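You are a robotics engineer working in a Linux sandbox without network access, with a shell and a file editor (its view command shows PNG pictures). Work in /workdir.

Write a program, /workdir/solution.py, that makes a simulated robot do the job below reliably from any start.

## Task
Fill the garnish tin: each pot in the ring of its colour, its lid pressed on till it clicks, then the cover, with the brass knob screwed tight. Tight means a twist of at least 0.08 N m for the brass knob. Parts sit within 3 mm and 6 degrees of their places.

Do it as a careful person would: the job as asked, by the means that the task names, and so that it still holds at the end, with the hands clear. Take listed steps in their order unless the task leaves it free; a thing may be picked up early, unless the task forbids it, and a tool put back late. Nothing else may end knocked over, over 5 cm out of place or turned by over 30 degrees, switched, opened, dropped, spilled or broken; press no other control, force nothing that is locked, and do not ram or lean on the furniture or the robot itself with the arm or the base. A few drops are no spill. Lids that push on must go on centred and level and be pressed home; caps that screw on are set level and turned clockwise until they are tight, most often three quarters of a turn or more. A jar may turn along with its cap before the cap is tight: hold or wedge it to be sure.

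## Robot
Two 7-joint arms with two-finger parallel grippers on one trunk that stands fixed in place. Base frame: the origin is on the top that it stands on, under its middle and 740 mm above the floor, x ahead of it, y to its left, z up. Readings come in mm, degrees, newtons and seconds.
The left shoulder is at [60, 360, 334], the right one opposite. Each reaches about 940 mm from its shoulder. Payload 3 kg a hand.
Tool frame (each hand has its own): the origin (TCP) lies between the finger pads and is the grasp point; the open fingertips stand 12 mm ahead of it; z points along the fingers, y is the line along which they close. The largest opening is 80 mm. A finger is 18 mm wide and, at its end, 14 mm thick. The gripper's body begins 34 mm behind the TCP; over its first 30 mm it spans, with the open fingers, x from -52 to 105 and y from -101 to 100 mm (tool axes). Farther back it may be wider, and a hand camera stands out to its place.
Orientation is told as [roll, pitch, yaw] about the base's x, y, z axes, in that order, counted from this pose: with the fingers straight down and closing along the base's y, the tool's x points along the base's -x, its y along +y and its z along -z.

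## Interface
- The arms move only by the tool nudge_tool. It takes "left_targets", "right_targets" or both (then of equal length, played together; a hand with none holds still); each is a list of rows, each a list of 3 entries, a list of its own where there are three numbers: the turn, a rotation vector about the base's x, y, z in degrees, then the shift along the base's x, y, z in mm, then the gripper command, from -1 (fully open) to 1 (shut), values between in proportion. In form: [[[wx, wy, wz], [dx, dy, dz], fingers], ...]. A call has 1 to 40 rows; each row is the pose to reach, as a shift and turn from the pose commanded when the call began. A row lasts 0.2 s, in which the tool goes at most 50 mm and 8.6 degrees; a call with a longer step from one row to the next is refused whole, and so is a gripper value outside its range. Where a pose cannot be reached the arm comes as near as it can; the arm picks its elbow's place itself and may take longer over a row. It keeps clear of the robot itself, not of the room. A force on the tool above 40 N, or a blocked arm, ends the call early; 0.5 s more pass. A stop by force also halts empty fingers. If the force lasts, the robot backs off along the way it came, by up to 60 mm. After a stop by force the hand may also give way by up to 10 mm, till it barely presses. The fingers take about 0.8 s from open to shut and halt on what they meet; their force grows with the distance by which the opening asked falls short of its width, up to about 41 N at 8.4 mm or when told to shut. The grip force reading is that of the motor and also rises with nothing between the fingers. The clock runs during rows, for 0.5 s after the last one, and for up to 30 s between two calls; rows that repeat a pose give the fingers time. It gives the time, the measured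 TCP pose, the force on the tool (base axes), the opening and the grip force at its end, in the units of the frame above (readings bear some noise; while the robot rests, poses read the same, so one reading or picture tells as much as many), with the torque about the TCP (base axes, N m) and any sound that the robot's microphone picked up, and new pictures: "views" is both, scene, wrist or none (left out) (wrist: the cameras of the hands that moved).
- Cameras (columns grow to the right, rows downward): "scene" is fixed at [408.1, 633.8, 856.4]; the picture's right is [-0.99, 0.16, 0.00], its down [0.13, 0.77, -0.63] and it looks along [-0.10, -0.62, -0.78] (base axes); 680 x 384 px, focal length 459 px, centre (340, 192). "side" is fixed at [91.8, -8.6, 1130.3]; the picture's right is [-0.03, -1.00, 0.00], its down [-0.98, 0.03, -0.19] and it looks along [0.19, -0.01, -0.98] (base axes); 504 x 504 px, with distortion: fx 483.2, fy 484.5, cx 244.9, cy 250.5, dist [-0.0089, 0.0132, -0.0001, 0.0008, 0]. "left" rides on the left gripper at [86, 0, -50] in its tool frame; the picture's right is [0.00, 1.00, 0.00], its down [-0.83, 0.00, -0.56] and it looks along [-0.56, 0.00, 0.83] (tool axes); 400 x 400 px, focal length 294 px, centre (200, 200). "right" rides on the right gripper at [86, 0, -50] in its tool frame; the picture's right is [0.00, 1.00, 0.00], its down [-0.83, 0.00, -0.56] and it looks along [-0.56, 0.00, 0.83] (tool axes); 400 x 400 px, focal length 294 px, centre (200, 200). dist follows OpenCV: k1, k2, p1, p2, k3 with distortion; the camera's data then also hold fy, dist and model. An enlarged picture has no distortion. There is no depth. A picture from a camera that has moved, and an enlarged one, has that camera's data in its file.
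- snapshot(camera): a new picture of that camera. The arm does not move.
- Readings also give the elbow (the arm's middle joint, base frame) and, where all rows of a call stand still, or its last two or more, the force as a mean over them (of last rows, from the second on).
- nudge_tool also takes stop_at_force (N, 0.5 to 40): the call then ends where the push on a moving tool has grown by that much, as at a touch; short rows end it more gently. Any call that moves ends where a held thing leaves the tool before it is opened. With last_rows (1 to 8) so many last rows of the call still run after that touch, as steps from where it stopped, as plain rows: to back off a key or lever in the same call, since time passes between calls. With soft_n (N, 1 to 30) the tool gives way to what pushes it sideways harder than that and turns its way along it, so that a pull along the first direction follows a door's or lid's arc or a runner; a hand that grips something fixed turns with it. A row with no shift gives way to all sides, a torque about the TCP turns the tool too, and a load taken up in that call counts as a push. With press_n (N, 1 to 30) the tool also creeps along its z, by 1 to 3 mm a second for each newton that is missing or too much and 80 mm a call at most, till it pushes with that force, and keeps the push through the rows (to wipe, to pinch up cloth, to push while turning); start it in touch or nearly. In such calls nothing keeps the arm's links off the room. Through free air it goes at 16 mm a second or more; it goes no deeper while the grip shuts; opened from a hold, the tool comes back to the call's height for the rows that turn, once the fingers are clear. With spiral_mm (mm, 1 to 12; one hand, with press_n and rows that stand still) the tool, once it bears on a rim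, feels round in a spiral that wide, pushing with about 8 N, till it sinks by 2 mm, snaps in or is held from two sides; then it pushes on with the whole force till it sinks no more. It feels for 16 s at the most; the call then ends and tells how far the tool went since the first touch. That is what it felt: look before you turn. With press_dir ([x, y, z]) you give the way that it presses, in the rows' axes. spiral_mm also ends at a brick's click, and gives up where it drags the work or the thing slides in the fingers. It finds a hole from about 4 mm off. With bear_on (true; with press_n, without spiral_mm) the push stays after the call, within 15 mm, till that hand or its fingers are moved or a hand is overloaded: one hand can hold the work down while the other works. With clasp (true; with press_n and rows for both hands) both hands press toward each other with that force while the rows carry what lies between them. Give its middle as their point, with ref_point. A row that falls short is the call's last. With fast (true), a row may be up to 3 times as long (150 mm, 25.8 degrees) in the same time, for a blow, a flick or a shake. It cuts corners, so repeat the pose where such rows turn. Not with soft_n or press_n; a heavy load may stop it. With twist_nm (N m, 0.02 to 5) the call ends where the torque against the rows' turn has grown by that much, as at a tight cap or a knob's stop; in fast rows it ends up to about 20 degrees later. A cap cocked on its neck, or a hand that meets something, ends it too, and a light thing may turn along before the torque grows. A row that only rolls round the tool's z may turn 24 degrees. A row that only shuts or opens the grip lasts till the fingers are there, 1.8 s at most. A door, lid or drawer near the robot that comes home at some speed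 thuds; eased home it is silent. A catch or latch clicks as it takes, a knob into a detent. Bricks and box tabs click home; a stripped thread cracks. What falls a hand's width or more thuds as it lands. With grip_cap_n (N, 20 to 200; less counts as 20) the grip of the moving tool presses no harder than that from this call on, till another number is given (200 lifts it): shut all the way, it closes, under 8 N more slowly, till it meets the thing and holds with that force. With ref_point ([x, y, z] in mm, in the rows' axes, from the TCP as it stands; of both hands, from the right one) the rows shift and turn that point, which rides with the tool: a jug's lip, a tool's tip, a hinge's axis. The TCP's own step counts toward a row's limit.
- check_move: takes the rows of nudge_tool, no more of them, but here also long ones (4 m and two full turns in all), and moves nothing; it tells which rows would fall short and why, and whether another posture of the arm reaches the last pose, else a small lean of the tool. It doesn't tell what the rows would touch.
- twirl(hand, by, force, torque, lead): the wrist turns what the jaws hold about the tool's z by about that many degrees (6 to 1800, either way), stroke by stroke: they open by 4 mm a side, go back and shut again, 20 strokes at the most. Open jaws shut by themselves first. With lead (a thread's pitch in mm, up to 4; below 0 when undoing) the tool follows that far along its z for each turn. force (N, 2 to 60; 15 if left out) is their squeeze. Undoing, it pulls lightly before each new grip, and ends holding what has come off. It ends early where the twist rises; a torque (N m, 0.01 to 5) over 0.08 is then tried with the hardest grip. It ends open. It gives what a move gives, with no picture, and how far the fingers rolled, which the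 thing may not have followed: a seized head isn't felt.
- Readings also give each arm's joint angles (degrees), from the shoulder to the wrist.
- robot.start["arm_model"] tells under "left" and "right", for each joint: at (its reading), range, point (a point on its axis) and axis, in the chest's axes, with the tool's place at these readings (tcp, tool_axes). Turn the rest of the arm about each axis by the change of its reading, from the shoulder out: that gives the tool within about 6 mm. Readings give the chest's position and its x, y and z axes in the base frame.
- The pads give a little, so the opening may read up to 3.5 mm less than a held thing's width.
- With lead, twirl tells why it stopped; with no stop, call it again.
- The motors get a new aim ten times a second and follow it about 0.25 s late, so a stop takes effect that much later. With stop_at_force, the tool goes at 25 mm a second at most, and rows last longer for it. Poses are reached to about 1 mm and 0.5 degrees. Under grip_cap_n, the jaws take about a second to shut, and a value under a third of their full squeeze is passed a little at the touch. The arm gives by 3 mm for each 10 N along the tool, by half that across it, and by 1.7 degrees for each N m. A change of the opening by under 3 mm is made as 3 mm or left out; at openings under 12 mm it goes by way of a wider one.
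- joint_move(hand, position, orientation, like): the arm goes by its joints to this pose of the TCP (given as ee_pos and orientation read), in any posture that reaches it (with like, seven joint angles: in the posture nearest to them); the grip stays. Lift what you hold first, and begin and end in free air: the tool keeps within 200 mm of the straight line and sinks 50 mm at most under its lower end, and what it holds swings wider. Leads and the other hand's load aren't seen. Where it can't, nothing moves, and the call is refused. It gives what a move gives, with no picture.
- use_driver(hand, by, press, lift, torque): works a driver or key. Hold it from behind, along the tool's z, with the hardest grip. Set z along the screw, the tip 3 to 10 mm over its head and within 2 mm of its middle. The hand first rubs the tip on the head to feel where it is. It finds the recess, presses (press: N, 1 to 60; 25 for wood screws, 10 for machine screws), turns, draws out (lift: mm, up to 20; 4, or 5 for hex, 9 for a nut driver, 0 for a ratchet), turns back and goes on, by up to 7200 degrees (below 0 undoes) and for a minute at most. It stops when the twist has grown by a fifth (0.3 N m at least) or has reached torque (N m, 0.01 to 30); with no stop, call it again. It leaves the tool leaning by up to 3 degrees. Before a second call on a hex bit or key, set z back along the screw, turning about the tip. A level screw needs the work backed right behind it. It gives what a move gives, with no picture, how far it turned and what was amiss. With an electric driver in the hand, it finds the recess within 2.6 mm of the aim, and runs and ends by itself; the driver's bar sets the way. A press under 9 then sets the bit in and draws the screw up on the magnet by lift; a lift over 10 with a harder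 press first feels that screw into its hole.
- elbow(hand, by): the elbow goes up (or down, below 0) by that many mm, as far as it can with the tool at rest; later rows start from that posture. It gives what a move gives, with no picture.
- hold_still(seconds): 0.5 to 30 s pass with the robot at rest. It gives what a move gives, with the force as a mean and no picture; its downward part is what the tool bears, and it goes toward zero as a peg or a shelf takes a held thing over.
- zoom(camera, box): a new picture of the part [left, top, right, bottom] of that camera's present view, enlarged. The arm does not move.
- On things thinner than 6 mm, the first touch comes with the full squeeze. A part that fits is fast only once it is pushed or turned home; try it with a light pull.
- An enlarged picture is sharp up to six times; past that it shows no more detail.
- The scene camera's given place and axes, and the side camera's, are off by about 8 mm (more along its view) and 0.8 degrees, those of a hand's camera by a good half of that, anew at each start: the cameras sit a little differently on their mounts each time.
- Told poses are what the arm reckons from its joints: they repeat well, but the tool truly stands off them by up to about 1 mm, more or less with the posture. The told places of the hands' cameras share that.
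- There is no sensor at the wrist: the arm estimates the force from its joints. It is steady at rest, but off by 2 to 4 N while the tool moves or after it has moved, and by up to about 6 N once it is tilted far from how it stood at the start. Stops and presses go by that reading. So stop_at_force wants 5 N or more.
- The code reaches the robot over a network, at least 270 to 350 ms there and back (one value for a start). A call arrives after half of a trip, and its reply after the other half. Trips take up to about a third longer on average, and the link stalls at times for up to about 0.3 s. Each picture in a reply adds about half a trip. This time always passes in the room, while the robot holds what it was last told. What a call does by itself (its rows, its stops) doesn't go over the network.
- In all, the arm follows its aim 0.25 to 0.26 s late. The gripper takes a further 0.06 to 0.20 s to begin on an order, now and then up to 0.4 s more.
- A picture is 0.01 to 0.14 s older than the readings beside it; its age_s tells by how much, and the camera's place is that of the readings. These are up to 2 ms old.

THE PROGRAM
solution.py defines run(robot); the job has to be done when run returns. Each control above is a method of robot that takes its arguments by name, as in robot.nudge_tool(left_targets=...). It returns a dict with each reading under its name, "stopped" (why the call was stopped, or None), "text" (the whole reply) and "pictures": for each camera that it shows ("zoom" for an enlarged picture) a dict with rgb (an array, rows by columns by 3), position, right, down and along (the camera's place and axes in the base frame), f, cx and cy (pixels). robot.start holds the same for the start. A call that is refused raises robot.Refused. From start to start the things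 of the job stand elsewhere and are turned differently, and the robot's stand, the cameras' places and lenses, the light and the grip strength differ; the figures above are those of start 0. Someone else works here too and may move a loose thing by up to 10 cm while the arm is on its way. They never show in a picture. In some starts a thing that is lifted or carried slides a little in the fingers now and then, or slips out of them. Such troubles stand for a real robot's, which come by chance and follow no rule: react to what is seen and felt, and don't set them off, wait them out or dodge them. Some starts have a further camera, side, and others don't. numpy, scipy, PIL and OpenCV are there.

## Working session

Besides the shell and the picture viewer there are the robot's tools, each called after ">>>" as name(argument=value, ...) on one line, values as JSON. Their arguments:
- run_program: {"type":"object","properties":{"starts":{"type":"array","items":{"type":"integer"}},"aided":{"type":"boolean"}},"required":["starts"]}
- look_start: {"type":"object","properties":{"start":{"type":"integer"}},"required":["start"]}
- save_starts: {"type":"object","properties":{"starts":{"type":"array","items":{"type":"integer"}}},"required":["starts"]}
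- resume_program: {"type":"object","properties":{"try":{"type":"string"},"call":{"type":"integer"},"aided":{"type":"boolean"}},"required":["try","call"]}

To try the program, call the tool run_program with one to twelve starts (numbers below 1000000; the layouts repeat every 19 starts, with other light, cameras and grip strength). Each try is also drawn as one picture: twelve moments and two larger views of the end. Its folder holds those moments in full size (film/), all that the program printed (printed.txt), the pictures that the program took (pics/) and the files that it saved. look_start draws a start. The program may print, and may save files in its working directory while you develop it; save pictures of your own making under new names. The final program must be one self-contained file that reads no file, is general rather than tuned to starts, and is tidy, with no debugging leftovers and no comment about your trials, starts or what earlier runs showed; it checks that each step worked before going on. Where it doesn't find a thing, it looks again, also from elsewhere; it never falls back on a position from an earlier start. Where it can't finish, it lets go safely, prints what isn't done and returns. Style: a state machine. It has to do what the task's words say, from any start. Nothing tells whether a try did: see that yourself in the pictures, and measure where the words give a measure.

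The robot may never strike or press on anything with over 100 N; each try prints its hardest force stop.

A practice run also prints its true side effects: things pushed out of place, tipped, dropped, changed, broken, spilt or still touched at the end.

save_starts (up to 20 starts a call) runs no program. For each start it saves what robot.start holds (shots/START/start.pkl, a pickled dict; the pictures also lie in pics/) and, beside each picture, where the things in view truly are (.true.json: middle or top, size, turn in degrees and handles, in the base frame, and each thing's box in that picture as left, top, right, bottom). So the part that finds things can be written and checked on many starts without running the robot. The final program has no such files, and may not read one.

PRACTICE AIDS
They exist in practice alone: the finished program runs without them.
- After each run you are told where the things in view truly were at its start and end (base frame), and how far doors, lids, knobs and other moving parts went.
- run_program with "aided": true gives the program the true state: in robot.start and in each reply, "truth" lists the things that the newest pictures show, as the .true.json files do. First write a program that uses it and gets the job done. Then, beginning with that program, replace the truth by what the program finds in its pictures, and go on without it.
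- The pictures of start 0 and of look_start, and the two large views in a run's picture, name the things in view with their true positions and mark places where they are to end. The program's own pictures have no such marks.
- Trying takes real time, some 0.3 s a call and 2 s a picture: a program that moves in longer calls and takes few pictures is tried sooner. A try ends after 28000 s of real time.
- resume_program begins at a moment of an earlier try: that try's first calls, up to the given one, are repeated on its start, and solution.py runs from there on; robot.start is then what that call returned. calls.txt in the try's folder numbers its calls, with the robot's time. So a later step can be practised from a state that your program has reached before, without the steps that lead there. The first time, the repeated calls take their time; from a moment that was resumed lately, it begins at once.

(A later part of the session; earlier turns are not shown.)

```bash
cd /workdir; cat src/50_drive.py src/55_plan.py
```

```text
# ---------------------------------------------------------------------------- moving the arms

class Arms:
    """The robot's controls, in poses and postures, with its latest readings."""

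    def __init__(self, robot, room):
        self.robot, self.room = robot, room
        self.reading = robot.start
        self.asked = {hand: FULL_OPEN for hand in HANDS}
        self.mount = {hand: np.zeros(6) for hand in HANDS}
        self.clicked = False
        self.random = np.random.default_rng(0)

    def call(self, control, **arguments):
        try:
            reply = getattr(self.robot, control)(**arguments)
        except self.robot.Refused as refusal:
            raise Refusal(f"{control} was refused: {refusal}") from refusal
        if "left_ee_pos" in reply:
            self.reading = reply
        self.clicked |= any(line.startswith("heard") and ("snap" in line or "click" in line)
                            for line in reply["text"].splitlines())
        return reply

    def read(self, hand, name):
        return np.array(self.reading[f"{hand}_{name}"], float)

    def joints(self, hand):
        return self.read(hand, "joint angles")

    def axes(self, hand):
        turn = Rotation.from_euler("xyz", self.read(hand, "orientation"), degrees=True)
        return turn.as_matrix() @ DOWN

    def pose(self, hand, near_yaw=None):
        """The measured pose; unless told otherwise, its yaw counts the wrist's full turns too."""
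        if near_yaw is None:
            near_yaw = SIDE[hand] * self.joints(hand) @ [1, 0, 1, 0, -1, 0, -1]
        return pose_from(self.read(hand, "ee_pos"), self.axes(hand), near_yaw)

    def look(self, hand):
        picture = self.call("snapshot", camera=hand)["pictures"][hand]
        joints = {arm: self.joints(arm) for arm in HANDS}
        return View(picture, hand, self.mount[hand], joints, self.read(hand, "opening"))

    # Straight moves

    def rows(self, hand, turns, shifts):
        fingers = 1 - 2 * self.asked[hand] / FULL_OPEN
        return {f"{hand}_targets": [[w.tolist(), d.tolist(), fingers] for w, d in zip(turns, shifts)]}

    def rows_to(self, hand, path):
        turns = Rotation.from_matrix(axes_of(path) @ self.axes(hand).T).as_rotvec(degrees=True)
        return self.rows(hand, turns, path[:, :3] - self.read(hand, "ee_pos"))

    def can_follow(self, hand, corners):
        path = subdivide([self.pose(hand, corners[0][3]), *corners], 120.0, 30.0)
        path = path[np.linspace(0, len(path) - 1, min(len(path), 40)).round().astype(int)]
        return "fall short" not in self.call("check_move", **self.rows_to(hand, path))["text"]

    def nudge(self, hand, *corners, step=40.0, turn=7.5, rest=0, **options):
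        """Go through the poses in straight lines; gives the last reply."""
        path = subdivide([self.pose(hand, corners[0][3]), *corners], step, turn)
        path = np.vstack([path] + [path[-1]] * rest)
        for rows in np.array_split(path, int(np.ceil(len(path) / (40 if options else 20)))):
            reply = self.call("nudge_tool", **self.rows_to(hand, rows), **options)
            if reply["stopped"] or norm(self.read(hand, "ee_pos") - rows[-1, :3]) > 5:
                break
        return reply

    def move(self, hand, *corners, **options):
        """Go through the poses in free air and make sure of arriving."""
        reply = self.nudge(hand, *corners, rest=1, **options)
        miss = self.pose(hand, corners[-1][3]) - corners[-1]
        if reply["stopped"] or norm(miss[:3]) > 2.5 or norm(miss[3:]) > 2.5:
            raise Trouble(f"the {hand} hand did not arrive ({reply['stopped'] or 'out of reach'})")

    def lift(self, hand, dz=0.0, rest=1, **options):
        """Go straight up by dz, then stay for some rows; gives the reply."""
        count = int(dz // 25) + 1
        shifts = np.outer(np.minimum(np.arange(1, count + rest + 1) / count, 1), [0.0, 0.0, dz])
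        return self.call("nudge_tool", **self.rows(hand, 0 * shifts, shifts), **options)

    def rise(self, hand, z):
        if self.pose(hand)[2] < z - 3:
            self.lift(hand, z - self.pose(hand)[2])

    def set_fingers(self, hand, opening, **options):
        self.asked[hand] = opening
        self.lift(hand, rest=3, **options)
        return float(self.read(hand, "opening"))

    def feel_toward(self, hand, pose, beyond=0.0, step=5.0, force=8):
        """Go gently to the pose, or beyond, but stop at a touch; gives how far above it the hand ends."""
        height = np.inf
        for _ in range(4):
            reply = self.nudge(hand, shifted(pose, dz=-beyond), step=step, rest=1, stop_at_force=force)
            if "left the tool" in (reply["stopped"] or ""):
                raise Trouble("the part slipped out of the fingers")
            before, height = height, self.pose(hand)[2] - pose[2]
            if not reply["stopped"] or height < beyond / 2 or before - height < 0.6:
                break
        return height

    def touch_down(self, hand, pose):
        """Lower the load until it bears; gives how far above the pose that is."""
        if self.pose(hand)[2] > pose[2] + 12 and self.feel_toward(hand, shifted(pose, dz=8.0)) > 2:
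            return self.pose(hand)[2] - pose[2]
        return self.feel_toward(hand, pose, beyond=4.0, step=2.0, force=6)

    def press(self, hand, force, **options):
        """Push along the fingers, then take the push off again."""
        self.lift(hand, rest=8, press_n=force, **options)
        self.ease(hand)

    def ease(self, hand):
        push = self.read(hand, "ft_force")[2]
        if push > 4:
            self.lift(hand, 0.3 * (push - 2))

    # Moves by the joints

    def gaps(self, hand, q):
        return self.room.gaps(hand, np.atleast_2d(q), self.joints(OTHER[hand]), finger_balls(self.asked[hand]))

    def swing_is_clear(self, hand, a, b, least):
        q = np.linspace(a, b, 3 + int(abs(b - a).max() / 4))
        tool = joint_frames(hand, q)[1][:, 6]
        stray = norm(tool - np.linspace(tool[0], tool[-1], len(q))).max()
        if stray > 160 or tool[:, 2].min() < tool[[0, -1], 2].min() - 30:
            return False
        centres, radii = arm_balls(hand, q, finger_balls(self.asked[hand]))
        lowest = (centres[..., 2] - radii)[:, MOVING_BALLS].min(1)
        if lowest.min() < min(lowest[0] - 8, 85):
            return False
        from_ends = np.minimum(abs(q - a).max(1), abs(q - b).max(1))
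        return (self.gaps(hand, q) > np.minimum(least + 0.5 * from_ends[:, None], (3.0, 25.0, 25.0))).all()

    def ways(self, hand, start, goal):
        """Chains of postures from start to goal along which the arm touches nothing."""
        least = self.gaps(hand, np.array([start, goal])).min(0) - 2

        def clear(a, b):
            return self.swing_is_clear(hand, a, b, least)

        def stopovers(a, b, count):
            share = self.random.uniform(0.1, 0.9, (count, 1))
            lift = self.random.uniform(0, 1, (count, 1)) * [0, -40, 0, -10, 0, 35, 0]
            q = a + share * (b - a) + lift + self.random.normal(0, 12, (count, 7))
            q = q[joint_slack(q) > 6]
            return q[np.argsort(norm(q - a) + norm(q - b))]

        if clear(start, goal):
            yield [goal]
        for via in stopovers(start, goal, 60):
            if clear(start, via) and clear(via, goal):
                yield [via, goal]
        middle = (start + goal) / 2
        firsts = list(itertools.islice((q for q in stopovers(start, middle, 120) if clear(start, q)), 10))
        lasts = list(itertools.islice((q for q in stopovers(middle, goal, 120) if clear(q, goal)), 10))
        for first, last in itertools.product(firsts, lasts):
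            if clear(first, last):
                yield [first, last, goal]

    def swing(self, hand, goal):
        """Go to a posture round whatever is in the way; tells whether the arm got there."""
        for attempt in range(3):
            way = next(itertools.islice(self.ways(hand, self.joints(hand), goal), attempt, None), None)
            try:
                for q in way or ():
                    axes, origins = joint_frames(hand, q)
                    angles = Rotation.from_matrix(axes[6] @ DOWN).as_euler("xyz", degrees=True)
                    reply = self.call("joint_move", hand=hand, position=origins[6].tolist(),
                                      orientation=angles.tolist(), like=q.tolist())
                    if reply["stopped"]:
                        raise Trouble(f"the {hand} arm was stopped on its way ({reply['stopped']})")
                return way is not None
            except Refusal:
                continue
        return False

    def park(self, hand):
        """Fold the arm away to its side; from a cramped place it first rises."""
        for _ in range(3):
            if abs(self.joints(hand) - PARKED).max() < 12 or self.swing(hand, PARKED):
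                return
            self.lift(hand, 60.0)
        raise Trouble(f"the {hand} arm found no way to its resting place")

    def reach(self, hand, pose):
        """Bring the empty hand to the pose in its easiest posture; tells whether that could be done."""
        q = postures(hand, pose)
        if len(q):
            q = q[(self.gaps(hand, q) > (3.0, 15.0, 15.0)).all(1)]
        return len(q) > 0 and self.swing(hand, q[awkwardness(q).argmin()])


# ---------------------------------------------------------------------------- planning

HOVER_Z = 110.0
CARRY_CLEARANCE = 48.0
LOOK_Z = {"pot": 110.0, "lid": 110.0, "cover": 150.0, "knob": 135.0}
TILTS = ((0,), (12, -12), (24, -24), (34, -34), (44,), (54,))
# Gaps to the robot, the parts and the furniture: near a part, on the way, and what may be given up.
NEAR_GAPS = np.array([0.0, 4.0, 4.0])
WAY_GAPS = np.array([0.0, 10.0, 12.0])
SLACKS = np.array([(0.0, 0.0, 0.0), (12.0, 2.0, 20.0), (26.0, 2.0, 20.0)])


@dataclass
class Plan:
    """How a thing is fetched: the posture at the hover, the way down to it, and the way on.

    The route leads from over the grip to the pose in which the thing is let go: in the tin,
    or else `aside`."""
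    thing: Thing
    hand: str
    posture: np.ndarray
    descent: list
    route: list
    aside: bool


def grip_pose(kind, xy, yaw, tilt):
    """The pose that grips a part on the table; leaning fingers stay as high as upright ones."""
    cos, sin = heading(abs(tilt))
    return make_pose(xy, SHAPES[kind].grip_z + 9 * sin - 12 * (1 - cos), yaw, tilt)


def load_balls(kind, tilt):
    """Balls that cover the shut fingers and the lower edge of the part that they hold."""
    shape, grip = SHAPES[kind], grip_pose(kind, np.zeros(2), 0.0, tilt)
    angles = np.linspace(0, 360, int(shape.radius / 4) + 3, endpoint=False)
    edge = (at_level((shape.radius - 7) * heading(angles), 7.0) - grip[:3]) @ axes_of(grip)
    return np.vstack([finger_balls(shape.grip_width), [(6, *ball, 8) for ball in edge]])


def goals_for(kind, tin, ring):
    """The poses in which a part sits in its place at a ring with room for the fingers."""
    turns = range(0, 360, 30)
    if kind == "pot":
        turns = (0, 180) if ring else range(0, 360, 60)
    elif kind == "lid" and ring:
        turns = (0, 30, 150, 180, 210, 330)
    z = SEAT[kind] + SHAPES[kind].grip_z
    return [make_pose(ring_centres(tin)[ring], z, tin[2] + 60 * (ring - 1) + turn) for turn in turns]


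class Planner:
    """Finds grips and ways for one arm while the other is parked."""

    def __init__(self, room):
        self.room = room
        self.slack = SLACKS[0]
        self.failures, self.bad_spots = [], []

    def rule_out(self, plan):
        """Do not try this grip, or one much like it, again."""
        self.failures.append((plan.hand, plan.descent[-1]))

    def ruled_out(self, hand, grip):
        return any(hand == arm and grip[4] == pose[4] and norm(grip[:2] - pose[:2]) < 10
                   and abs(wrap(grip[3] - pose[3])) < 40 for arm, pose in self.failures)

    def posture(self, thing, hand, pose):
        """The best posture for a pose with the fingers open for a thing, and what it costs."""
        q = postures(hand, pose)
        q = q[np.argsort(awkwardness(q))[:24]]
        if not len(q):
            return None, np.inf
        gaps = self.room.gaps(hand, q, PARKED, finger_balls(thing.shape.opening), [thing])
        cost = awkwardness(q) + np.maximum(1 - gaps / 25, 0) ** 2 @ [1, 2, 2]
        cost[(gaps < NEAR_GAPS - self.slack).any(1)] = np.inf
        return q[cost.argmin()], cost.min()

    def passable(self, hand, q, corners, extra, ignore, margins):
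        """The posture at the end of a path that the arm can follow without touching, or None."""
        path = subdivide(corners, 25.0, 10.0)
        trace = follow(hand, q, path)
        if trace is None:
            return None
        gaps = self.room.gaps(hand, np.vstack([q, trace]), PARKED, extra, ignore)
        at_first = gaps[0] - 1.5 + 0.1 * norm(path[:, :2] - corners[0][:2])[:, None]
        return trace[-1] if (gaps[1:] >= np.minimum(margins - self.slack, at_first)).all() else None

    def grips(self, thing, tilts, favourite):
        """The hands and poses that can grip a thing, the best first."""
        found = []
        for hand, tilt, yaw in itertools.product(HANDS, tilts, range(0, 360, 15)):
            pose = grip_pose(thing.kind, thing.xy, yaw, tilt)
            if self.ruled_out(hand, pose):
                continue
            cost = (self.posture(thing, hand, pose)[1] + 0.3 * (hand != favourite)
                    + (norm(thing.xy - SHOULDER[hand][:2]) / 720) ** 6)
            if cost < np.inf:
                found.append((cost, hand, pose))
        return [entry[1:] for entry in sorted(found, key=lambda entry: entry[0])]

    def descent(self, thing, hand, grip):
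        """A clear way down to a grip, and the postures at its top and at its end."""
        above = shifted(grip, dz=thing.shape.height + 24 - thing.shape.grip_z)
        outward = bearing(thing.xy - SHOULDER[hand][:2])
        hovers = []
        for offset, turn in ((0, 0), (30, 0), (60, 0), (30, 180), (40, 90), (40, -90)):
            hover = make_pose(thing.xy + offset * heading(outward + turn), HOVER_Z, *grip[3:])
            q, cost = self.posture(thing, hand, hover)
            hovers.append((cost + offset / 60, hover, q))
            if hovers[0][0] < 0.6:
                break
        for cost, hover, q in sorted(hovers, key=lambda entry: entry[0])[:3]:
            if cost == np.inf:
                break
            corners = [hover, above, grip]
            low = self.passable(hand, q, corners, finger_balls(thing.shape.opening), [thing], NEAR_GAPS)
            if low is not None:
                return corners, q, low
        return None, None, None

    def route(self, thing, hand, q, descent, goals):
        """A way from the grip to one of the goals, straight or round the arm's foot, and low if it can be."""
        hover, above, grip = descent
        load = load_balls(thing.kind, grip[4])
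        for z in (grip[2] + CARRY_CLEARANCE, HOVER_Z):
            start = above + (hover - above) * (z - above[2]) / (hover[2] - above[2])
            lifted = self.passable(hand, q, [grip, above, start], load, [thing], NEAR_GAPS)
            if lifted is None:
                break
            for corners, goal, tins in self.courses(thing, hand, start, goals):
                end = self.passable(hand, lifted, corners, load, [thing], WAY_GAPS)
                if end is not None:
                    end = self.passable(hand, end, [corners[-1], goal], load, [thing, *tins], NEAR_GAPS)
                if end is not None and joint_slack(end) > 6:
                    return [above, *corners, goal]
        return None

    def courses(self, thing, hand, start, goals):
        """Lines from the start to over a goal, which climb only to get over the tin."""
        base, tin = SHOULDER[hand][:2], self.room.things[0]
        first, last = bearing(start[:2] - base), bearing(goals[0][:2] - base)
        tins = [tin] if norm(tin.xy - goals[0][:2]) < 80 else []
        turned = [shifted(goal, turn=start[3] + wrap(goal[3] - start[3]) + extra - goal[3])
                  for goal in goals for extra in (-360, 0, 360)]
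        turned.sort(key=lambda goal: abs(goal[3] - start[3] - last + first))
        for radius, lateness, goal in itertools.product((0, 360, 450), (1, 3), turned[:5]):
            arc = base + radius * heading(np.linspace(first, last, 2 + int(abs(last - first) / 25)))
            bends = [make_pose(xy, start[2], *start[3:]) for xy in [*arc[:-1 if radius else 0], goal[:2]]]
            corners = np.vstack([start, subdivide([start, *bends], 30.0)])
            share = np.cumsum(norm(np.diff(corners[:, :2], axis=0)) + 1e-6)
            to_tin = norm(corners[1:, :2] - tin.xy) - tin.shape.radius - thing.shape.radius
            corners[1:, 2] = np.interp(to_tin, [20, 70], [LOOK_Z[thing.kind], start[2]])
            corners[1:, 3] += (goal[3] - start[3]) * (share / share[-1]) ** lateness
            yield list(corners), goal, tins

    def free_spots(self, thing, hand, near):
        """Bare places where a thing can be put down and gripped afresh, the handiest first."""
        radius = thing.shape.radius
        points = at_level(GRID_XY, 15.0)
        clear = np.minimum(self.room.parts_gap(points, [thing]), self.room.furniture_gap(points) - 40) - radius
        reach = {arm: norm(GRID_XY - SHOULDER[arm][:2]) for arm in HANDS}
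        good = ((ndimage.distance_transform_edt(self.room.bare) * CELL > radius + 15) & (clear > 22)
                & (np.minimum(*reach.values()) > 270) & (reach[hand] > 350) & (reach[hand] < 680)
                & (norm(GRID_XY) > radius + 190))
        cost = norm(GRID_XY - near) - 4 * np.minimum(clear, 80)
        spots = []
        for xy in GRID_XY[good][np.argsort(cost[good])]:
            if len(spots) < 5 and all(norm(xy - spot) > 80 for spot in spots + self.bad_spots):
                spots.append(xy)
        return spots

    def route_aside(self, thing, hand, q, descent, spots):
        for xy in spots:
            goals = [grip_pose(thing.kind, xy, yaw, descent[-1][4]) for yaw in range(0, 360, 45)]
            route = self.route(thing, hand, q, descent, goals)
            if route:
                return route
        return None

    def handy_spots(self, thing, hand, goals):
        """The free spots from which an upright hand can take the thing on to the goals."""
        origin, spots = thing.xy, []
        for thing.xy in self.free_spots(thing, hand, origin):
            if len(spots) < 3 and self.fetch(thing, goals, (0,), hand):
                spots.append(thing.xy)
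        thing.xy = origin
        return spots

    def fetch(self, thing, goals, tilts, favourite):
        """A plan to take a thing to one of the goals; with leaning fingers, to a free spot instead."""
        spots, tries = {}, dict.fromkeys(HANDS, 0)
        for hand, grip in self.grips(thing, tilts, favourite):
            tries[hand] += 1
            corners, high, low = self.descent(thing, hand, grip) if tries[hand] <= 8 else (None,) * 3
            if corners is None:
                continue
            aside = grip[4] != 0
            if aside and hand not in spots:
                spots[hand] = self.handy_spots(thing, hand, goals)
            route = (self.route_aside(thing, hand, low, corners, spots[hand]) if aside
                     else self.route(thing, hand, low, corners, goals))
            if route:
                return Plan(thing, hand, high, corners, route, aside)
        return None

    def choose(self, wishes, favourite):
        """A plan for the first of the wishes, each a thing and its goals, that is easiest to meet."""
        for self.slack, tilts in itertools.product(SLACKS, TILTS):
            for thing, goals in wishes:
                plan = self.fetch(thing, goals, tilts, favourite)
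                if plan:
                    return plan
        return None
```

```bash
cd /workdir; cat src/60_job.py; cat dev/tail.py
```

```text
# ---------------------------------------------------------------------------- the job

# Where the right hand looks over the table from; the left hand's poses mirror these.
SURVEY = np.array([
    (130, -680, 370, 90, 10), (340, -620, 370, 150, 10), (400, -520, 370, 50, 10),
    (430, -230, 370, 20, 10), (380, -330, 370, 180, 14), (260, -110, 370, 200, 10),
    (520, -40, 370, 180, 14), (590, -300, 370, 180, 14), (560, -600, 370, 155, 14)], float)
# Looks at the tin for calibration: yaw, height, and how far the hand stands back from its middle.
TIN_LOOKS = ((170, 150, 20), (90, 230, 60), (60, 150, 20), (-20, 150, 20))
TIGHT_TWIST, KNOB_PUSH, LONGEST_STROKE = 0.3, 12, 270.0
CARRY_STEP = 16.0
MOST_STEPS, MOST_TROUBLES, MOST_SURVEYS = 400, 25, 5


class Job:
    """The state machine: each state is a method that does one step and gives the next state."""

    def __init__(self, robot):
        self.room = Room()
        self.arms = Arms(robot, self.room)
        self.planner = Planner(self.room)
        self.hand = "right"
        self.views = []
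        self.tin = None
        self.ring_colours = []
        self.shown = ["ring"] * 7
        self.covered = self.knob_on = self.tight = False
        self.plan = self.ring = self.seat = self.held = self.strokes = None
        self.surveys = self.troubles = 0

    def run(self):
        state, steps = self.survey, 0
        while state and steps < MOST_STEPS and self.troubles < MOST_TROUBLES:
            steps += 1
            try:
                state = state()
            except Trouble as trouble:
                print(f"Trouble: {trouble}.")
                self.troubles += 1
                state = self.recover
        self.finish()

    # What is known

    def wanted(self):
        """How many parts of each kind are still to go in, in the order of the job."""
        return {"pot": self.shown.count("ring"), "lid": 7 - self.shown.count("lid"),
                "cover": int(not self.covered), "knob": int(not self.knob_on)}

    def ring_for(self, thing):
        if thing.kind == "pot":
            return self.ring_colours.index(thing.colour)
        return self.shown.index("pot") if thing.kind == "lid" else 0

    def set_tin(self, tin):
        self.tin = tin
        others = [thing for thing in self.room.things if thing.kind not in TINS]
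        self.room.things = [Thing("closed tin" if self.covered else "tin", tin[:2]), *others]

    def spot_tin(self, views, patch):
        """Find the tin wherever it is on the patch; its turn is taken to have changed little."""
        xy, score = spot_tin(views, patch, "cover" if self.covered else self.shown[0])
        if score < 0.25:
            raise Trouble("the tin is not to be seen")
        turn = 0.0 if self.tin is None else self.tin[2]
        if not self.covered:
            seen = tin_turn(views, xy, [TOP_CIRCLE[top] for top in set(self.shown[1:])])
            turn += (seen - turn + 30) % 60 - 30
        if self.tin is None or norm(xy - self.tin[:2]) > 10:
            self.set_tin(np.r_[xy, turn])

    def track_tin(self, view):
        """Bring the tin's place up to date from a close look; tells whether it was there."""
        if self.covered:
            xy, score = locate(view, "cover", self.tin[:2], SEAT["cover"], 12.0)
            tin = np.r_[xy, self.tin[2]]
        else:
            tin, score = locate_tin(view, self.tin, self.shown, 12.0)
        if score > LEAST_MATCH:
            self.set_tin(tin)
        return score > LEAST_MATCH

    def take_over(self, hand):
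        """Make that hand the working one, with the other arm out of the way."""
        self.arms.park(OTHER[hand])
        self.hand = hand

    # States: finding things

    def survey(self):
        """Look over the whole table with both hands, from other places each time."""
        self.surveys += 1
        if self.surveys > MOST_SURVEYS:
            return None
        arms, self.views = self.arms, []
        for hand in HANDS:
            arms.rise(hand, 390.0 if self.tin is None else 170.0)
        for hand in (self.hand, OTHER[self.hand]):
            self.take_over(hand)
            arms.set_fingers(hand, FULL_OPEN)
            poses = SURVEY + bool(self.surveys > 1 or self.ring_colours) * arms.random.uniform(-1, 1, SURVEY.shape) * [50, 50, 0, 25, 0]
            poses = poses * [1, SIDE[hand], 1, SIDE[hand], 1]
            self.views += [arms.look(hand) for pose in poses if arms.reach(hand, pose)]
        mark_table(self.views)
        self.spot_tin(self.views, Patch(TABLE_MIDDLE, TABLE_HALF, 4.0))
        return self.take_stock if self.ring_colours else self.calibrate

    def calibrate(self):
        """Look at the empty tin from all sides, to learn the cameras' mounts and the rings' colours."""
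        arms, close = self.arms, []
        self.room.set_heights(carve(self.views, self.room.things)[0])
        for hand in (self.hand, OTHER[self.hand]):
            self.take_over(hand)
            views = []
            for yaw, z, back in TIN_LOOKS:
                poses = (make_pose(self.tin[:2] - back * heading(way), z + up, way)
                         for up, way in itertools.product((0, 60), SIDE[hand] * (yaw + np.array([0, 30, -30]))))
                if any(arms.reach(hand, pose) for pose in poses):
                    views.append(arms.look(hand))
            arms.mount[hand][:] = 0.0
            tin, share = calibrate(views, self.tin[:2]) if len(views) > 2 else (None, 0.0)
            if share < 0.5:
                arms.mount[hand][:] = 0.0
                raise Trouble(f"the {hand} camera could not be calibrated on the tin")
            self.set_tin(tin)
            close += views
        self.ring_colours = name_colours([ring_tint(close, xy) for xy in ring_centres(self.tin)], list(COLOURS))
        self.views += close
        mark_table(self.views)
        return self.take_stock

    def take_stock(self):
        """Find the loose parts in the survey, and map what else stands about."""
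        tin = self.room.things[0]
        parts = find_parts(self.views, tin, self.wanted())
        pots = [part for part in parts if part.kind == "pot"]
        if pots:
            missing = [colour for colour, top in zip(self.ring_colours, self.shown) if top == "ring"]
            for pot, colour in zip(pots, name_colours([pot_tint(self.views, pot.xy) for pot in pots], missing)):
                pot.colour = colour
        self.room.things = [tin, *parts]
        heights, self.room.bare = carve(self.views, self.room.things)
        self.room.set_heights(heights)
        return self.choose

    # States: moving one part

    def choose(self):
        """Plan the next part: the middle pot, the other pots, the lids, the cover, the knob."""
        kind = next((kind for kind, count in self.wanted().items() if count), None)
        if kind is None:
            return self.return_to_knob
        things = [thing for thing in self.room.things if thing.kind == kind]
        things.sort(key=lambda thing: norm(thing.xy - [400.0, -300.0 * SIDE[self.hand]]))
        wishes = [(thing, goals_for(kind, self.tin, self.ring_for(thing))) for thing in things]
        middle = [wish for wish in wishes if kind == "pot" and self.ring_for(wish[0]) == 0]
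        self.plan = self.planner.choose(middle, self.hand) or self.planner.choose(wishes, self.hand)
        if self.plan is None:
            print(f"No {kind} is {'within reach' if things else 'to be seen'}; looking again.")
            return self.survey
        self.ring = self.ring_for(self.plan.thing)
        return self.approach

    def sight(self, reach):
        """Look closely at the part that is to be gripped; gives how far it is from where it was."""
        thing = self.plan.thing
        xy, score = locate(self.arms.look(self.hand), thing.kind, thing.xy, 0.0, reach)
        if score < LEAST_MATCH:
            raise Trouble(f"the {thing.kind} is not where it was")
        change, thing.xy = xy - thing.xy, xy
        self.plan.descent[1:] = [shifted(pose, *change) for pose in self.plan.descent[1:]]
        self.plan.route[0] = self.plan.descent[1]
        return norm(change)

    def approach(self):
        """Hover over the part and see exactly where it is."""
        arms, plan = self.arms, self.plan
        self.take_over(plan.hand)
        arms.set_fingers(self.hand, plan.thing.shape.opening)
        if arms.swing(self.hand, plan.posture):
            if self.sight(14.0) > 6:
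                return self.choose
            if arms.can_follow(self.hand, plan.descent[1:] + plan.route):
                return self.grasp
        self.planner.rule_out(plan)
        return self.choose

    def grasp(self):
        """Go down to the part, see that it is still there, and grip it."""
        arms, plan, thing = self.arms, self.plan, self.plan.thing
        arms.move(self.hand, plan.descent[1])
        if self.sight(8.0) > 3:
            arms.move(self.hand, plan.descent[0])
            return self.approach
        arms.move(self.hand, plan.descent[1])
        blocked = arms.feel_toward(self.hand, plan.descent[2]) > 2.5
        if blocked or abs(arms.set_fingers(self.hand, 0.0, grip_cap_n=thing.shape.squeeze)
                          - thing.shape.grip_width) > 3:
            self.planner.rule_out(plan)
            arms.set_fingers(self.hand, thing.shape.opening)
            arms.move(self.hand, *plan.descent[1::-1])
            raise Trouble(f"the fingers did not get hold of the {thing.kind}")
        self.held = thing
        self.room.things.remove(thing)
        return self.carry

    def carry(self):
        self.arms.move(self.hand, *self.plan.route[:-1], step=CARRY_STEP)
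        self.seat = self.plan.route[-1].copy()
        return self.put_aside if self.plan.aside else self.aim

    def height_over(self, pose):
        """How far the held part is above where that pose would put it, allowing for a slide."""
        here = self.arms.pose(self.hand)
        if here[2] - pose[2] < 2.5:
            return here[2] - pose[2]
        foot = here[:3] - [0.0, 0.0, self.plan.descent[2][2]]
        return here[2] - pose[2] - load_slide(self.arms.look(self.hand), self.held.kind, foot)

    def let_go(self, opening):
        self.arms.ease(self.hand)
        self.arms.set_fingers(self.hand, opening)
        self.held = None

    def leave(self):
        """Let go of the part that stands on the table."""
        thing = self.held
        thing.xy = self.arms.pose(self.hand)[:2]
        self.let_go(thing.shape.opening)
        self.room.things.append(thing)

    def put_aside(self):
        """Stand the part on a free spot, to grip it afresh."""
        self.arms.touch_down(self.hand, self.seat)
        if self.height_over(self.seat) > 3.5:
            self.planner.bad_spots.append(self.seat[:2])
            raise Trouble(f"something lies where the {self.held.kind} was to be put down")
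        self.leave()
        self.arms.rise(self.hand, HOVER_Z)
        return self.choose

    def aim(self):
        """From over the tin, see exactly where the part has to go."""
        kind, view, pose = self.held.kind, self.arms.look(self.hand), self.arms.pose(self.hand, self.seat[3])
        if kind != "cover":
            hide_load(view, kind, pose)
        if not self.track_tin(view):
            raise Trouble("the tin is not where it was")
        xy = ring_centres(self.tin)[self.ring]
        if kind in ("pot", "lid"):
            top = self.shown[self.ring]
            seen, score = locate(view, top, xy, SEAT[top], 2.0)
            xy = xy + np.clip(seen - xy, -1.0, 1.0) * (score > LEAST_MATCH)
        self.seat = min(goals_for(kind, self.tin, self.ring), key=lambda goal: abs(wrap(goal[3] - pose[3])))
        self.seat[:2], self.seat[3] = xy, pose[3] + wrap(self.seat[3] - pose[3])
        self.arms.move(self.hand, make_pose(xy, pose[2], self.seat[3]))
        return {"pot": self.set_in, "lid": self.press_on, "cover": self.set_in, "knob": self.start_thread}[kind]

    def set_in(self):
        """Lower a pot into its ring, or the cover onto the tin."""
        self.arms.touch_down(self.hand, self.seat)
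        height = self.height_over(self.seat)
        if 2.5 < height < 14:
            self.arms.press(self.hand, 8, spiral_mm=4)
            height = self.height_over(self.seat)
        if height > 2.5:
            raise Trouble(f"the {self.held.kind} does not go down into place")
        return self.check

    def press_on(self):
        """Press a lid onto its pot until it clicks."""
        arms = self.arms
        arms.clicked = False
        height = arms.touch_down(self.hand, self.seat)
        if height < 12:
            first = {"spiral_mm": 3} if height > 2.4 and not arms.clicked else {}
            for force, options in ((22, first), (30, {}), (30, {"spiral_mm": 4})):
                arms.press(self.hand, force, **options)
                if arms.clicked:
                    return self.check
        raise Trouble("the lid does not click")

    def check(self):
        """Let go, and see that the part sits in its place."""
        kind = self.held.kind
        self.let_go(self.held.shape.release)
        self.arms.rise(self.hand, LOOK_Z[kind])
        view = self.arms.look(self.hand)
        if kind != "cover":
            self.track_tin(view)
        place = ring_centres(self.tin)[self.ring]
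        xy, score = locate(view, kind, place, SEAT[kind], 8.0)
        if score < LEAST_MATCH or norm(xy - place) > 3:
            raise Trouble(f"the {kind} does not sit in its place")
        if kind == "cover":
            self.covered = True
            self.set_tin(np.r_[xy, self.tin[2]])
        else:
            self.shown[self.ring] = kind
        self.surveys = 0
        return self.choose

    # States: the knob

    def stroke_range(self):
        """The yaws at which a clockwise stroke about the knob can begin and has to end."""
        arms, ends = self.arms, []
        for way in (1, -1):
            q, pose = arms.joints(self.hand), arms.pose(self.hand)
            for _ in range(22):
                trace = follow(self.hand, q, [shifted(pose, turn=15 * way)])
                if (trace is None or joint_slack(trace[0]) < min(16, joint_slack(q) - 1)
                        or (arms.gaps(self.hand, trace)[0, ::2] < 5).any()):
                    break
                q, pose = trace[0], shifted(pose, turn=15 * way)
            ends.append(pose[3])
        spare = max(ends[0] - ends[1] - LONGEST_STROKE, 0) / 2
        return ends[0] - spare, ends[1] + spare

    def wind_up(self, xyz):
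        """Turn the hand back to where a stroke begins."""
        goal = np.r_[xyz, self.strokes[0], 0.0]
        self.arms.nudge(self.hand, (self.arms.pose(self.hand) + goal) / 2, goal, turn=20.0)
        self.arms.move(self.hand, goal)

    def stroke(self):
        """Turn the knob clockwise, pushing so that cover and tin stay; tells whether it took the twist."""
        arms = self.arms
        arms.lift(self.hand, rest=4, press_n=KNOB_PUSH)
        pose = arms.pose(self.hand)
        goal = np.r_[pose[:3], self.strokes[1], 0.0]
        reply = arms.nudge(self.hand, (pose + goal) / 2, goal, rest=1, press_n=KNOB_PUSH, twist_nm=TIGHT_TWIST)
        self.seat[2] = arms.pose(self.hand)[2]
        arms.ease(self.hand)
        return "torque grew" in (reply["stopped"] or "")

    def start_thread(self):
        """Set the knob on the stud and give it a first turn."""
        arms, home = self.arms, self.seat[2]
        self.strokes = self.stroke_range()
        self.wind_up(np.r_[self.seat[:2], LOOK_Z["knob"]])
        if arms.touch_down(self.hand, make_pose(self.seat[:2], home + 7.0, self.strokes[0])) > 2:
            arms.press(self.hand, 8, spiral_mm=4)
        if arms.pose(self.hand)[2] - home > 9:
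            raise Trouble("the knob does not go onto the stud")
        self.seat[:2] = arms.pose(self.hand)[:2]
        self.stroke()
        self.knob_on = True
        self.let_go(self.held.shape.release)
        return self.tighten

    def tighten(self):
        """Turn the knob stroke by stroke until it takes the twist, then see that it is down."""
        arms, shape = self.arms, SHAPES["knob"]
        stops = 0
        for _ in range(24):
            self.wind_up(self.seat[:3])
            if abs(arms.set_fingers(self.hand, 0.0, grip_cap_n=shape.squeeze) - shape.grip_width) > 3:
                raise Trouble("the knob is not between the fingers")
            stops = stops + 1 if self.stroke() else 0
            arms.set_fingers(self.hand, shape.release)
            if stops == 2:
                return self.check_knob
        raise Trouble("the knob does not get tight")

    def check_knob(self):
        """See that the knob sits down on the cover."""
        self.arms.rise(self.hand, LOOK_Z["knob"])
        view = self.arms.look(self.hand)
        self.track_tin(view)
        xy, score = locate(view, "knob", self.tin[:2], SEAT["knob"], 8.0)
        if score < LEAST_MATCH or norm(xy - self.tin[:2]) > 2:
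            raise Trouble("the knob is not down on the cover")
        self.tight = True
        return None

    def return_to_knob(self):
        """Put the fingers round the knob that is on the stud."""
        arms = self.arms
        for hand, yaw in itertools.product((self.hand, OTHER[self.hand]), (0, 60, -60)):
            self.take_over(hand)
            arms.set_fingers(hand, SHAPES["knob"].opening)
            if arms.reach(hand, make_pose(self.tin[:2], LOOK_Z["knob"], yaw)) and self.track_tin(arms.look(hand)):
                self.seat[:2], self.seat[3] = self.tin[:2], arms.pose(hand)[3]
                arms.move(hand, make_pose(self.seat[:2], LOOK_Z["knob"], self.seat[3]))
                if arms.feel_toward(hand, self.seat) < 2.5:
                    self.strokes = self.stroke_range()
                    return self.tighten
        raise Trouble("the knob cannot be reached")

    # States: trouble and the end

    def take_back(self):
        """Carry the held part back along its route and stand it where it came from."""
        arms, plan = self.arms, self.plan
        way = plan.route[:-1]
        here = arms.pose(self.hand)
        nearest = int(np.argmin([norm(pose[:2] - here[:2]) for pose in way]))
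        arms.rise(self.hand, way[nearest][2])
        arms.move(self.hand, *way[nearest::-1], step=CARRY_STEP)
        arms.touch_down(self.hand, plan.descent[2])
        self.leave()
        arms.move(self.hand, *plan.descent[1::-1])

    def recover(self):
        """Free the hand, and look afresh."""
        arms = self.arms
        if self.held and arms.read(self.hand, "opening") > self.held.shape.grip_width - 5:
            self.take_back()
        elif self.plan and arms.asked[self.hand] < self.plan.thing.shape.release:
            self.let_go(self.plan.thing.shape.release)
        return self.survey

    def finish(self):
        """Get the hand free and clear, and tell what is not done."""
        try:
            if self.held:
                below = self.arms.pose(self.hand)
                below[2] = self.held.shape.grip_z
                self.arms.touch_down(self.hand, below)
                self.leave()
            self.arms.rise(self.hand, 250.0)
        except Trouble as trouble:
            print(f"Trouble: {trouble}.")
        left = [f"{count} {kind}" for kind, count in self.wanted().items() if count]
        left += [] if self.tight else ["tightening the knob"]
        print(f"Not done: {', '.join(left)}." if left else "The tin is filled, covered and screwed tight.")


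def run(robot):
    Job(robot).run()


# ---- development logging
import pickle as _pk, time as _tm, traceback as _tb
_LOG=open('log.txt','w'); _VIEWS=[]; _S={'state':'','truth':{}}
np.set_printoptions(suppress=True,linewidth=250,precision=2)
def _log(*a): print(*a,file=_LOG,flush=True)
_call0=Arms.call
def _call(self,control,**k):
    h=k.get('hand') or k.get('camera') or ('left' if 'left_targets' in k else 'right'); _S['n']=_S.get('n',0)+1
    if _S['n']>2000 or _tm.time()-_S['t0']>4500: _log('WATCHDOG'); raise SystemExit
    try: r=_call0(self,control,**k)
    except Trouble as t: _log('   ',_S['n'],control,h,'REFUSED',t); raise
    for t in r.get('truth',[]):
        L=_S['truth'].setdefault(t['name'],[]); c=np.array(t['centre'])
        if not any(norm(c-o)<2 for o in L):
            if _S.get('told') and not (_S['job'].held and _S['job'].held.kind==t['name'].split()[-1] and norm(c-self.read(_S['job'].hand,'ee_pos'))<30): _log('      truth new',t['name'],c,t.get('yaw'))
            L.append(c)
    j=_S.get('job'); note=''
    if j and j.held and 'left_ee_pos' in self.reading:
        P=self.read(j.hand,'ee_pos'); A=self.axes(j.hand)
        T=[t for t in r.get('truth',[]) if j.held.kind==t['name'].split()[-1]]
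        if T:
            t=min(T,key=lambda t:norm(np.array(t['centre'])-P)); d=(np.array(t['centre'])-P)@A
            note=f"in hand {d.round(1)} tilt {t.get('tilt')}"
    if control=='check_move': _log('   ',_S['n'],'check',r['text'][:200].replace('\n',' ')); return r
    if control=='snapshot':
        p=dict(r['pictures'][h]); p['rgb']=cv2.imencode('.png',p['rgb'])[1]; j=_S['job']
        _VIEWS.append(dict(p=p,hand=h,mount=self.mount[h],q={a:self.joints(a) for a in HANDS},opening=float(self.read(h,'opening')),pose=self.pose(h),state=_S['state'],kind=j.plan.thing.kind if j.plan else '',ring=j.ring,shown=list(j.shown),tin=j.tin,xy=j.plan.thing.xy if j.plan else None,truth=[(t['name'],t['centre']) for t in r.get('truth',[])]))
        _log('   ',_S['n'],'view',len(_VIEWS)-1,note); return r
    o={a:b for a,b in k.items() if a not in('left_targets','right_targets','hand','position','orientation','like')}
    x=[l.replace('the force on the tool changed by as much as was asked','TOUCH').replace('the torque grew by the amount asked','TWIST').split('; the commanded')[0][:200] for l in r['text'].split('\n') if not l.startswith(('left_','right_','chest','clock','left joints','right joints'))]
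    _log('   ',_S['n'],control[:5],h[0],o or '',f"t{r['clock']:.0f}",self.pose(h).round(1),'F',self.read(h,'ft_force').round(0),'Mz',r[h+'_moment'][2],'op',r[h+'_opening'],'q',self.joints(h).round().astype(int),note,x or '')
    return r
Arms.call=_call
def _wrap(name):
    f=globals()[name]
    def g(*a,**k):
        r=f(*a,**k); _log('     ',name,*[x for x in a[1:] if isinstance(x,(str,float,np.ndarray))],'->',*[np.round(x,2) for x in (r if isinstance(r,tuple) else [r])]); return r
    globals()[name]=g
for _n in ('locate','locate_tin','load_slide','spot_tin','calibrate'): _wrap(_n)
def _state(name):
    f=getattr(Job,name)
    def g(self):
        _S['state']=name; _S['job']=self; _log(name.upper(),f'[{_tm.time()-_S["t0"]:.0f}s]')
        try: r=f(self)
        except Trouble as t: _log('TROUBLE',t); raise
        if name=='take_stock': _S['told']=True; _log(self.ring_colours,*[f'{t.colour}{t.kind}{t.xy.round()}' for t in self.room.things]); _pk.dump((self.tin,[(t.kind,t.xy,t.colour) for t in self.room.things[1:]],self.ring_colours,carve(self.views,self.room.things)[0],self.room.bare),open(f'world{_S["n"]}.pkl','wb'))
        if name=='choose' and self.plan: p=self.plan; _log('  plan',p.thing.colour,p.thing.kind,p.hand,'grip',p.descent[-1].round(),'hover',p.descent[0][:2].round(),'to',p.route[-1].round(),'aside'*int(p.aside),'ring',self.ring)
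        return r
    setattr(Job,name,g)
for _n in 'survey calibrate take_stock choose approach grasp carry put_aside aim set_in press_on check start_thread tighten check_knob return_to_knob recover finish'.split()+globals().get('_MORE',[]):
    if hasattr(Job,_n): _state(_n)
_run0=run
def run(robot):
    _S['t0']=_tm.time()
    try: _run0(robot)
    except Exception: _log(_tb.format_exc()); raise
    finally: _pk.dump(_VIEWS,open('views.pkl','wb')); _log('END',round(_tm.time()-_S['t0']))
```

```bash
cd /workdir; cat dev/lib.py dev/v6.py dev/v7.py dev/t30.py dev/t33.py dev/x3.py dev/ed.py; nproc; free -g
```

```text
import glob,pickle,time,sys,json,os,re
sys.path.insert(0,'/workdir/dev')
from mont import mont
for _f in sorted(glob.glob('/workdir/src/*.py')): exec(compile(open(_f).read(),_f,'exec'))
np.set_printoptions(suppress=True,linewidth=200,precision=2)
RUNS=sorted(glob.glob('/workdir/runs/01[012]_start*'))
def load(run):
    L=pickle.load(open(run+'/log.pkl','rb')); M={h:np.zeros(6) for h in HANDS}
    mk=lambda p:View(p,p['hand'],M[p['hand']],p['q'],80.)
    T=[]
    for (n,c),t in L['truth'].items():
        k='tin' if n=='garnish tin' else 'cover' if n=='tin cover' else 'lid' if n=='pot lid' else 'pot' if n.endswith(' pot') else 'knob' if n=='brass knob' else None
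        if k and not any(o.kind==k and norm(o.xy-c[:2])<5 for o in T): T.append(Thing(k,np.array(c[:2]),colour=n)); T[-1].score=t['yaw']
    return [mk(p) for p in L['survey']],[mk(p) for p in L['cal']],T,M
def show(v,g=.7): return (255*(v.rgb[...,::-1]/255)**g).astype(np.uint8).copy()
def views(run):
    out=[]
    for d in pickle.load(open(f'/workdir/runs/{run}/views.pkl','rb')):
        p=dict(d['p']); p['rgb']=cv2.imdecode(p['rgb'],-1); d['mk']=(lambda p=p,d=d:View(p,d['hand'],d['mount'],d['q'],d['opening'])); out.append(d)
    return out
def crop(v,kind,foot,half=None,size=300,P=None):
    if P is None: P,_=outline(v,kind,foot)
    px=v.project(P); c=(px.min(0)+px.max(0))/2 if half is None else v.project(foot+[0,0,15.])
    half=half or abs(px-c).max()*1.2
    k=size/(2*half); A=np.array([[k,0,size/2-k*c[0]],[0,k,size/2-k*c[1]]])
    im=cv2.warpAffine(show(v,.6),A,(size,size),flags=cv2.INTER_CUBIC)
    for p in px@A[:,:2].T+A[:,2]: cv2.circle(im,tuple(np.round(p*16).clip(-9e3,9e3).astype(int).tolist()),12,(0,0,255),-1,cv2.LINE_AA,4)
    return im
def scatter(P,C,title,size=400):
    P=np.array(P,float); lo,hi=P.min(0)-5,P.max(0)+5; im=np.full((size,size,3),255,np.uint8); f=lambda p:(int((p[0]-lo[0])/(hi[0]-lo[0])*size),int(size-(p[1]-lo[1])/(hi[1]-lo[1])*size))
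    for a in (0,1):
        st=[s for s in (1,2,5,10,20,50,100,200) if (hi[a]-lo[a])/s<12][0]
        for v in np.arange(np.ceil(lo[a]/st)*st,hi[a],st):
            p,q=lo.copy(),hi.copy(); p[a]=q[a]=v; cv2.line(im,f(p),f(q),(225,225,225)); cv2.putText(im,f'{v:.0f}',(f(p)[0]+1,f(p)[1]-2),0,.35,(0,0,0))
    for p,c in zip(P,C): cv2.circle(im,f(p),2,c,-1)
    cv2.putText(im,title,(40,14),0,.5,(120,0,0)); cv2.rectangle(im,(0,0),(size-1,size-1),0); return im
exec(open('/workdir/dev/lib.py').read())
V=views(sys.argv[1]); ims=[show(V[int(i)]['mk']()) for i in sys.argv[2:]]
while len(ims)%min(4,len(ims)): ims.append(ims[0]*0)
n=min(4,len(ims)); cv2.imwrite('/workdir/view/a.png',np.vstack([np.hstack(ims[i:i+n]) for i in range(0,len(ims),n)]))
exec(open('/workdir/dev/t30.py').read().split("if __name__")[0])
G=survey_views(views(sys.argv[1])); D=sum(G[1:],[]) if len(G)>1 else G[0]
vs=[d['mk']() for d in D]
c=np.array(eval(sys.argv[2]),float); ims=[]
P=Patch(c,200.,1.0)
vs.sort(key=lambda v:norm(v.camera()[0][:2]-c)-300*v.sample(v.open,np.r_[c,0][None,None])[0,0])
for v in vs[:int(sys.argv[3])]:
    im=v.sample(show(v),at_level(P.xy,0.))[::-1,::-1].copy()
    for k in range(-200,201,100):
        for a in (0,1):
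            val=np.round((c[a]+k)/100)*100; p=int(200-(val-c[a]))
            cv2.line(im,(0,p) if a==0 else (p,0),(400,p) if a==0 else (p,400),(0,255,255),1); cv2.putText(im,f'{val:.0f}',(2,p-2) if a==0 else (p+2,12),0,.4,(0,255,255))
    ims.append(im)
cv2.imwrite('/workdir/view/a.png',np.hstack(ims))
exec(open('/workdir/dev/lib.py').read())
def survey_views(V,k=0):
    groups=[]; last=None
    for d in V:
        if d['state'] in('survey','calibrate'):
            if d['state']=='survey' and last not in('survey',): groups.append([])
            groups[-1].append(d)
        last=d['state']
    return groups
def truths(D,name):
    T=[]
    for d in D:
        for n,c in d['truth']:
            if n.endswith(name) and not any(norm(np.array(c)-t)<5 for t in T): T.append(np.array(c))
    return T
if __name__=='__main__':
  for run in sys.argv[1:]:
    D=survey_views(views(run))[0]; vs=[d['mk']() for d in D]; mark_table(vs)
    patch=Patch(TABLE_MIDDLE,TABLE_HALF,2.0); sc=part_scores(vs,patch,'lid'); T=truths(D,'lid'); out=[]
    for t in T:
        m=norm(patch.xy-t[:2])<8; out.append(f'{t[:2].round()} {sc[m].max():.2f}'); sc[norm(patch.xy-t[:2])<45]=0
    for n,r in((' pot',46),('tin',122),('cover',126),('knob',37)):
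        for t in truths(D,n): sc[norm(patch.xy-t[:2])<r]=0
    print(run,*out,'| false',*[np.round(x,2) for x in patch.peak(sc)])
exec(open('/workdir/dev/lib.py').read())
from scipy.optimize import minimize
O=pickle.load(open('/workdir/runs/021_start57/out.pkl','rb'))
room=Room(); room.set_heights(np.zeros(GRID_SIZE[:2]))
P=[];Y=[];G=[]
for p,ok,t in O:
    q=postures('left',p)
    if len(q)<8: continue
    P.append(p);Y.append(ok);G.append(room.gaps('left',q,PARKED,finger_balls(64.))[:,0].max())
P,Y,G=map(np.array,(P,Y,G)); pickle.dump((P,Y,G),open('/tmp/pyg.pkl','wb'))
for lo in range(-45,15,5):
    m=(G>=lo)&(G<lo+5); print(lo,m.sum(),Y[m].mean().round(2),end=' | ')
print()
A=axes_of(P); base=SHOULDER['right']*[1,1,0]
def seg(a,b,n=9): return a+(b-a)*np.linspace(0,1,n)[:,None]
def gap(x):
    w,zc,xc,r1, z2,r2, fx,fz,hz,rf,z3,x3,r3,zt=x
    H=np.vstack([seg(np.array([xc,-w,zc]),np.array([xc,w,zc])),seg(np.array([0,0,z2]),np.array([0,0,-207.])),[[x3,0,z3]]]); r=np.r_[[r1]*9,[r2]*9,r3]
    W=P[:,None,:3]+np.einsum('nij,kj->nki',A,H)-base
    d1=np.hypot(norm(W[...,:2]),np.maximum(W[...,2]-zt,0))
    d2=np.sqrt((W[...,0]-np.clip(W[...,0],fx,0))**2+W[...,1]**2+(W[...,2]-fz)**2)-rf
    d3=np.hypot(norm(W[...,:2]),0)-hz
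    return (np.minimum(np.minimum(d1,d2),d3+200)-r).min(1)
def loss(x,s):
    g=gap(x)/s; return np.logaddexp(0,np.where(Y,-g,g)).clip(0,6).sum()
best=None
for k in range(4):
    x=np.array([60,-70,0,135,-110,135,-80,60,0,10,-50,80,100,200.])+np.random.default_rng(k).normal(0,10,14)*(k>0)
    for s in (6,2): x=minimize(loss,x,args=(s,),method='Powell',options=dict(maxiter=6,xtol=.05)).x
    e=((gap(x)>0)!=Y).sum(); print(e,len(Y),x.round(0),flush=True)
import pickle
def run(robot):
    J=Job(robot); A=J.arms; A.call=lambda c,**k:_call0(A,c,**k); _S['t0']=_tm.time()
    A.rise('right',390.); A.rise('left',390.)
    A.park('right'); print(A.reach('left',make_pose((260,-100),260,270)))
    A.set_fingers('left',64.)
    out=[]
    def ask(pose):
        t=A.call('check_move',**A.rows_to('left',pose[None]))['text']
        ok='fall short' not in t or 'another posture of the arm reaches' in t
        out.append((pose,ok,t)); return ok
    for tilt in (-34,-24,-12,0,12,24,34,44,54,62):
        print(tilt,[y for y in range(0,360,15) if ask(grip_pose('pot',(71,-230),y,tilt))],flush=True)
    R=np.random.default_rng(1)
    while len(out)<1300 and _tm.time()-_S['t0']<900:
        p=make_pose(SHOULDER['right'][:2]+R.uniform(110,215)*heading(R.uniform(-10,140)),R.choice([24,32,32,60,90]),R.uniform(0,360),R.choice([-34,-24,-12,0,12,24,34,44,54]))
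        q=postures('left',p)
        if len(q)<8: continue
        g=A.room.gaps('left',q,PARKED,finger_balls(64.))[:,0].max()
        if -45<g<12: ask(p)
    pickle.dump(out,open('out.pkl','wb')); print(len(out),sum(o[1] for o in out))
def sub(p,*pairs):
    p='/workdir/src/'+p; s=open(p).read()
    for a,b in pairs:
        assert s.count(a)==1,(p,s.count(a),a)
        s=s.replace(a,b)
    open(p,'w').write(s)
def between(p,a,b,new):
    p='/workdir/src/'+p; s=open(p).read(); i=s.index(a); j=s.index(b,i) if b else len(s)
    open(p,'w').write(s[:i]+new+s[j:])
2
               total        used        free      shared  buff/cache   available
Mem:               3           0           3           0           0           3
Swap:              0           0           0
```

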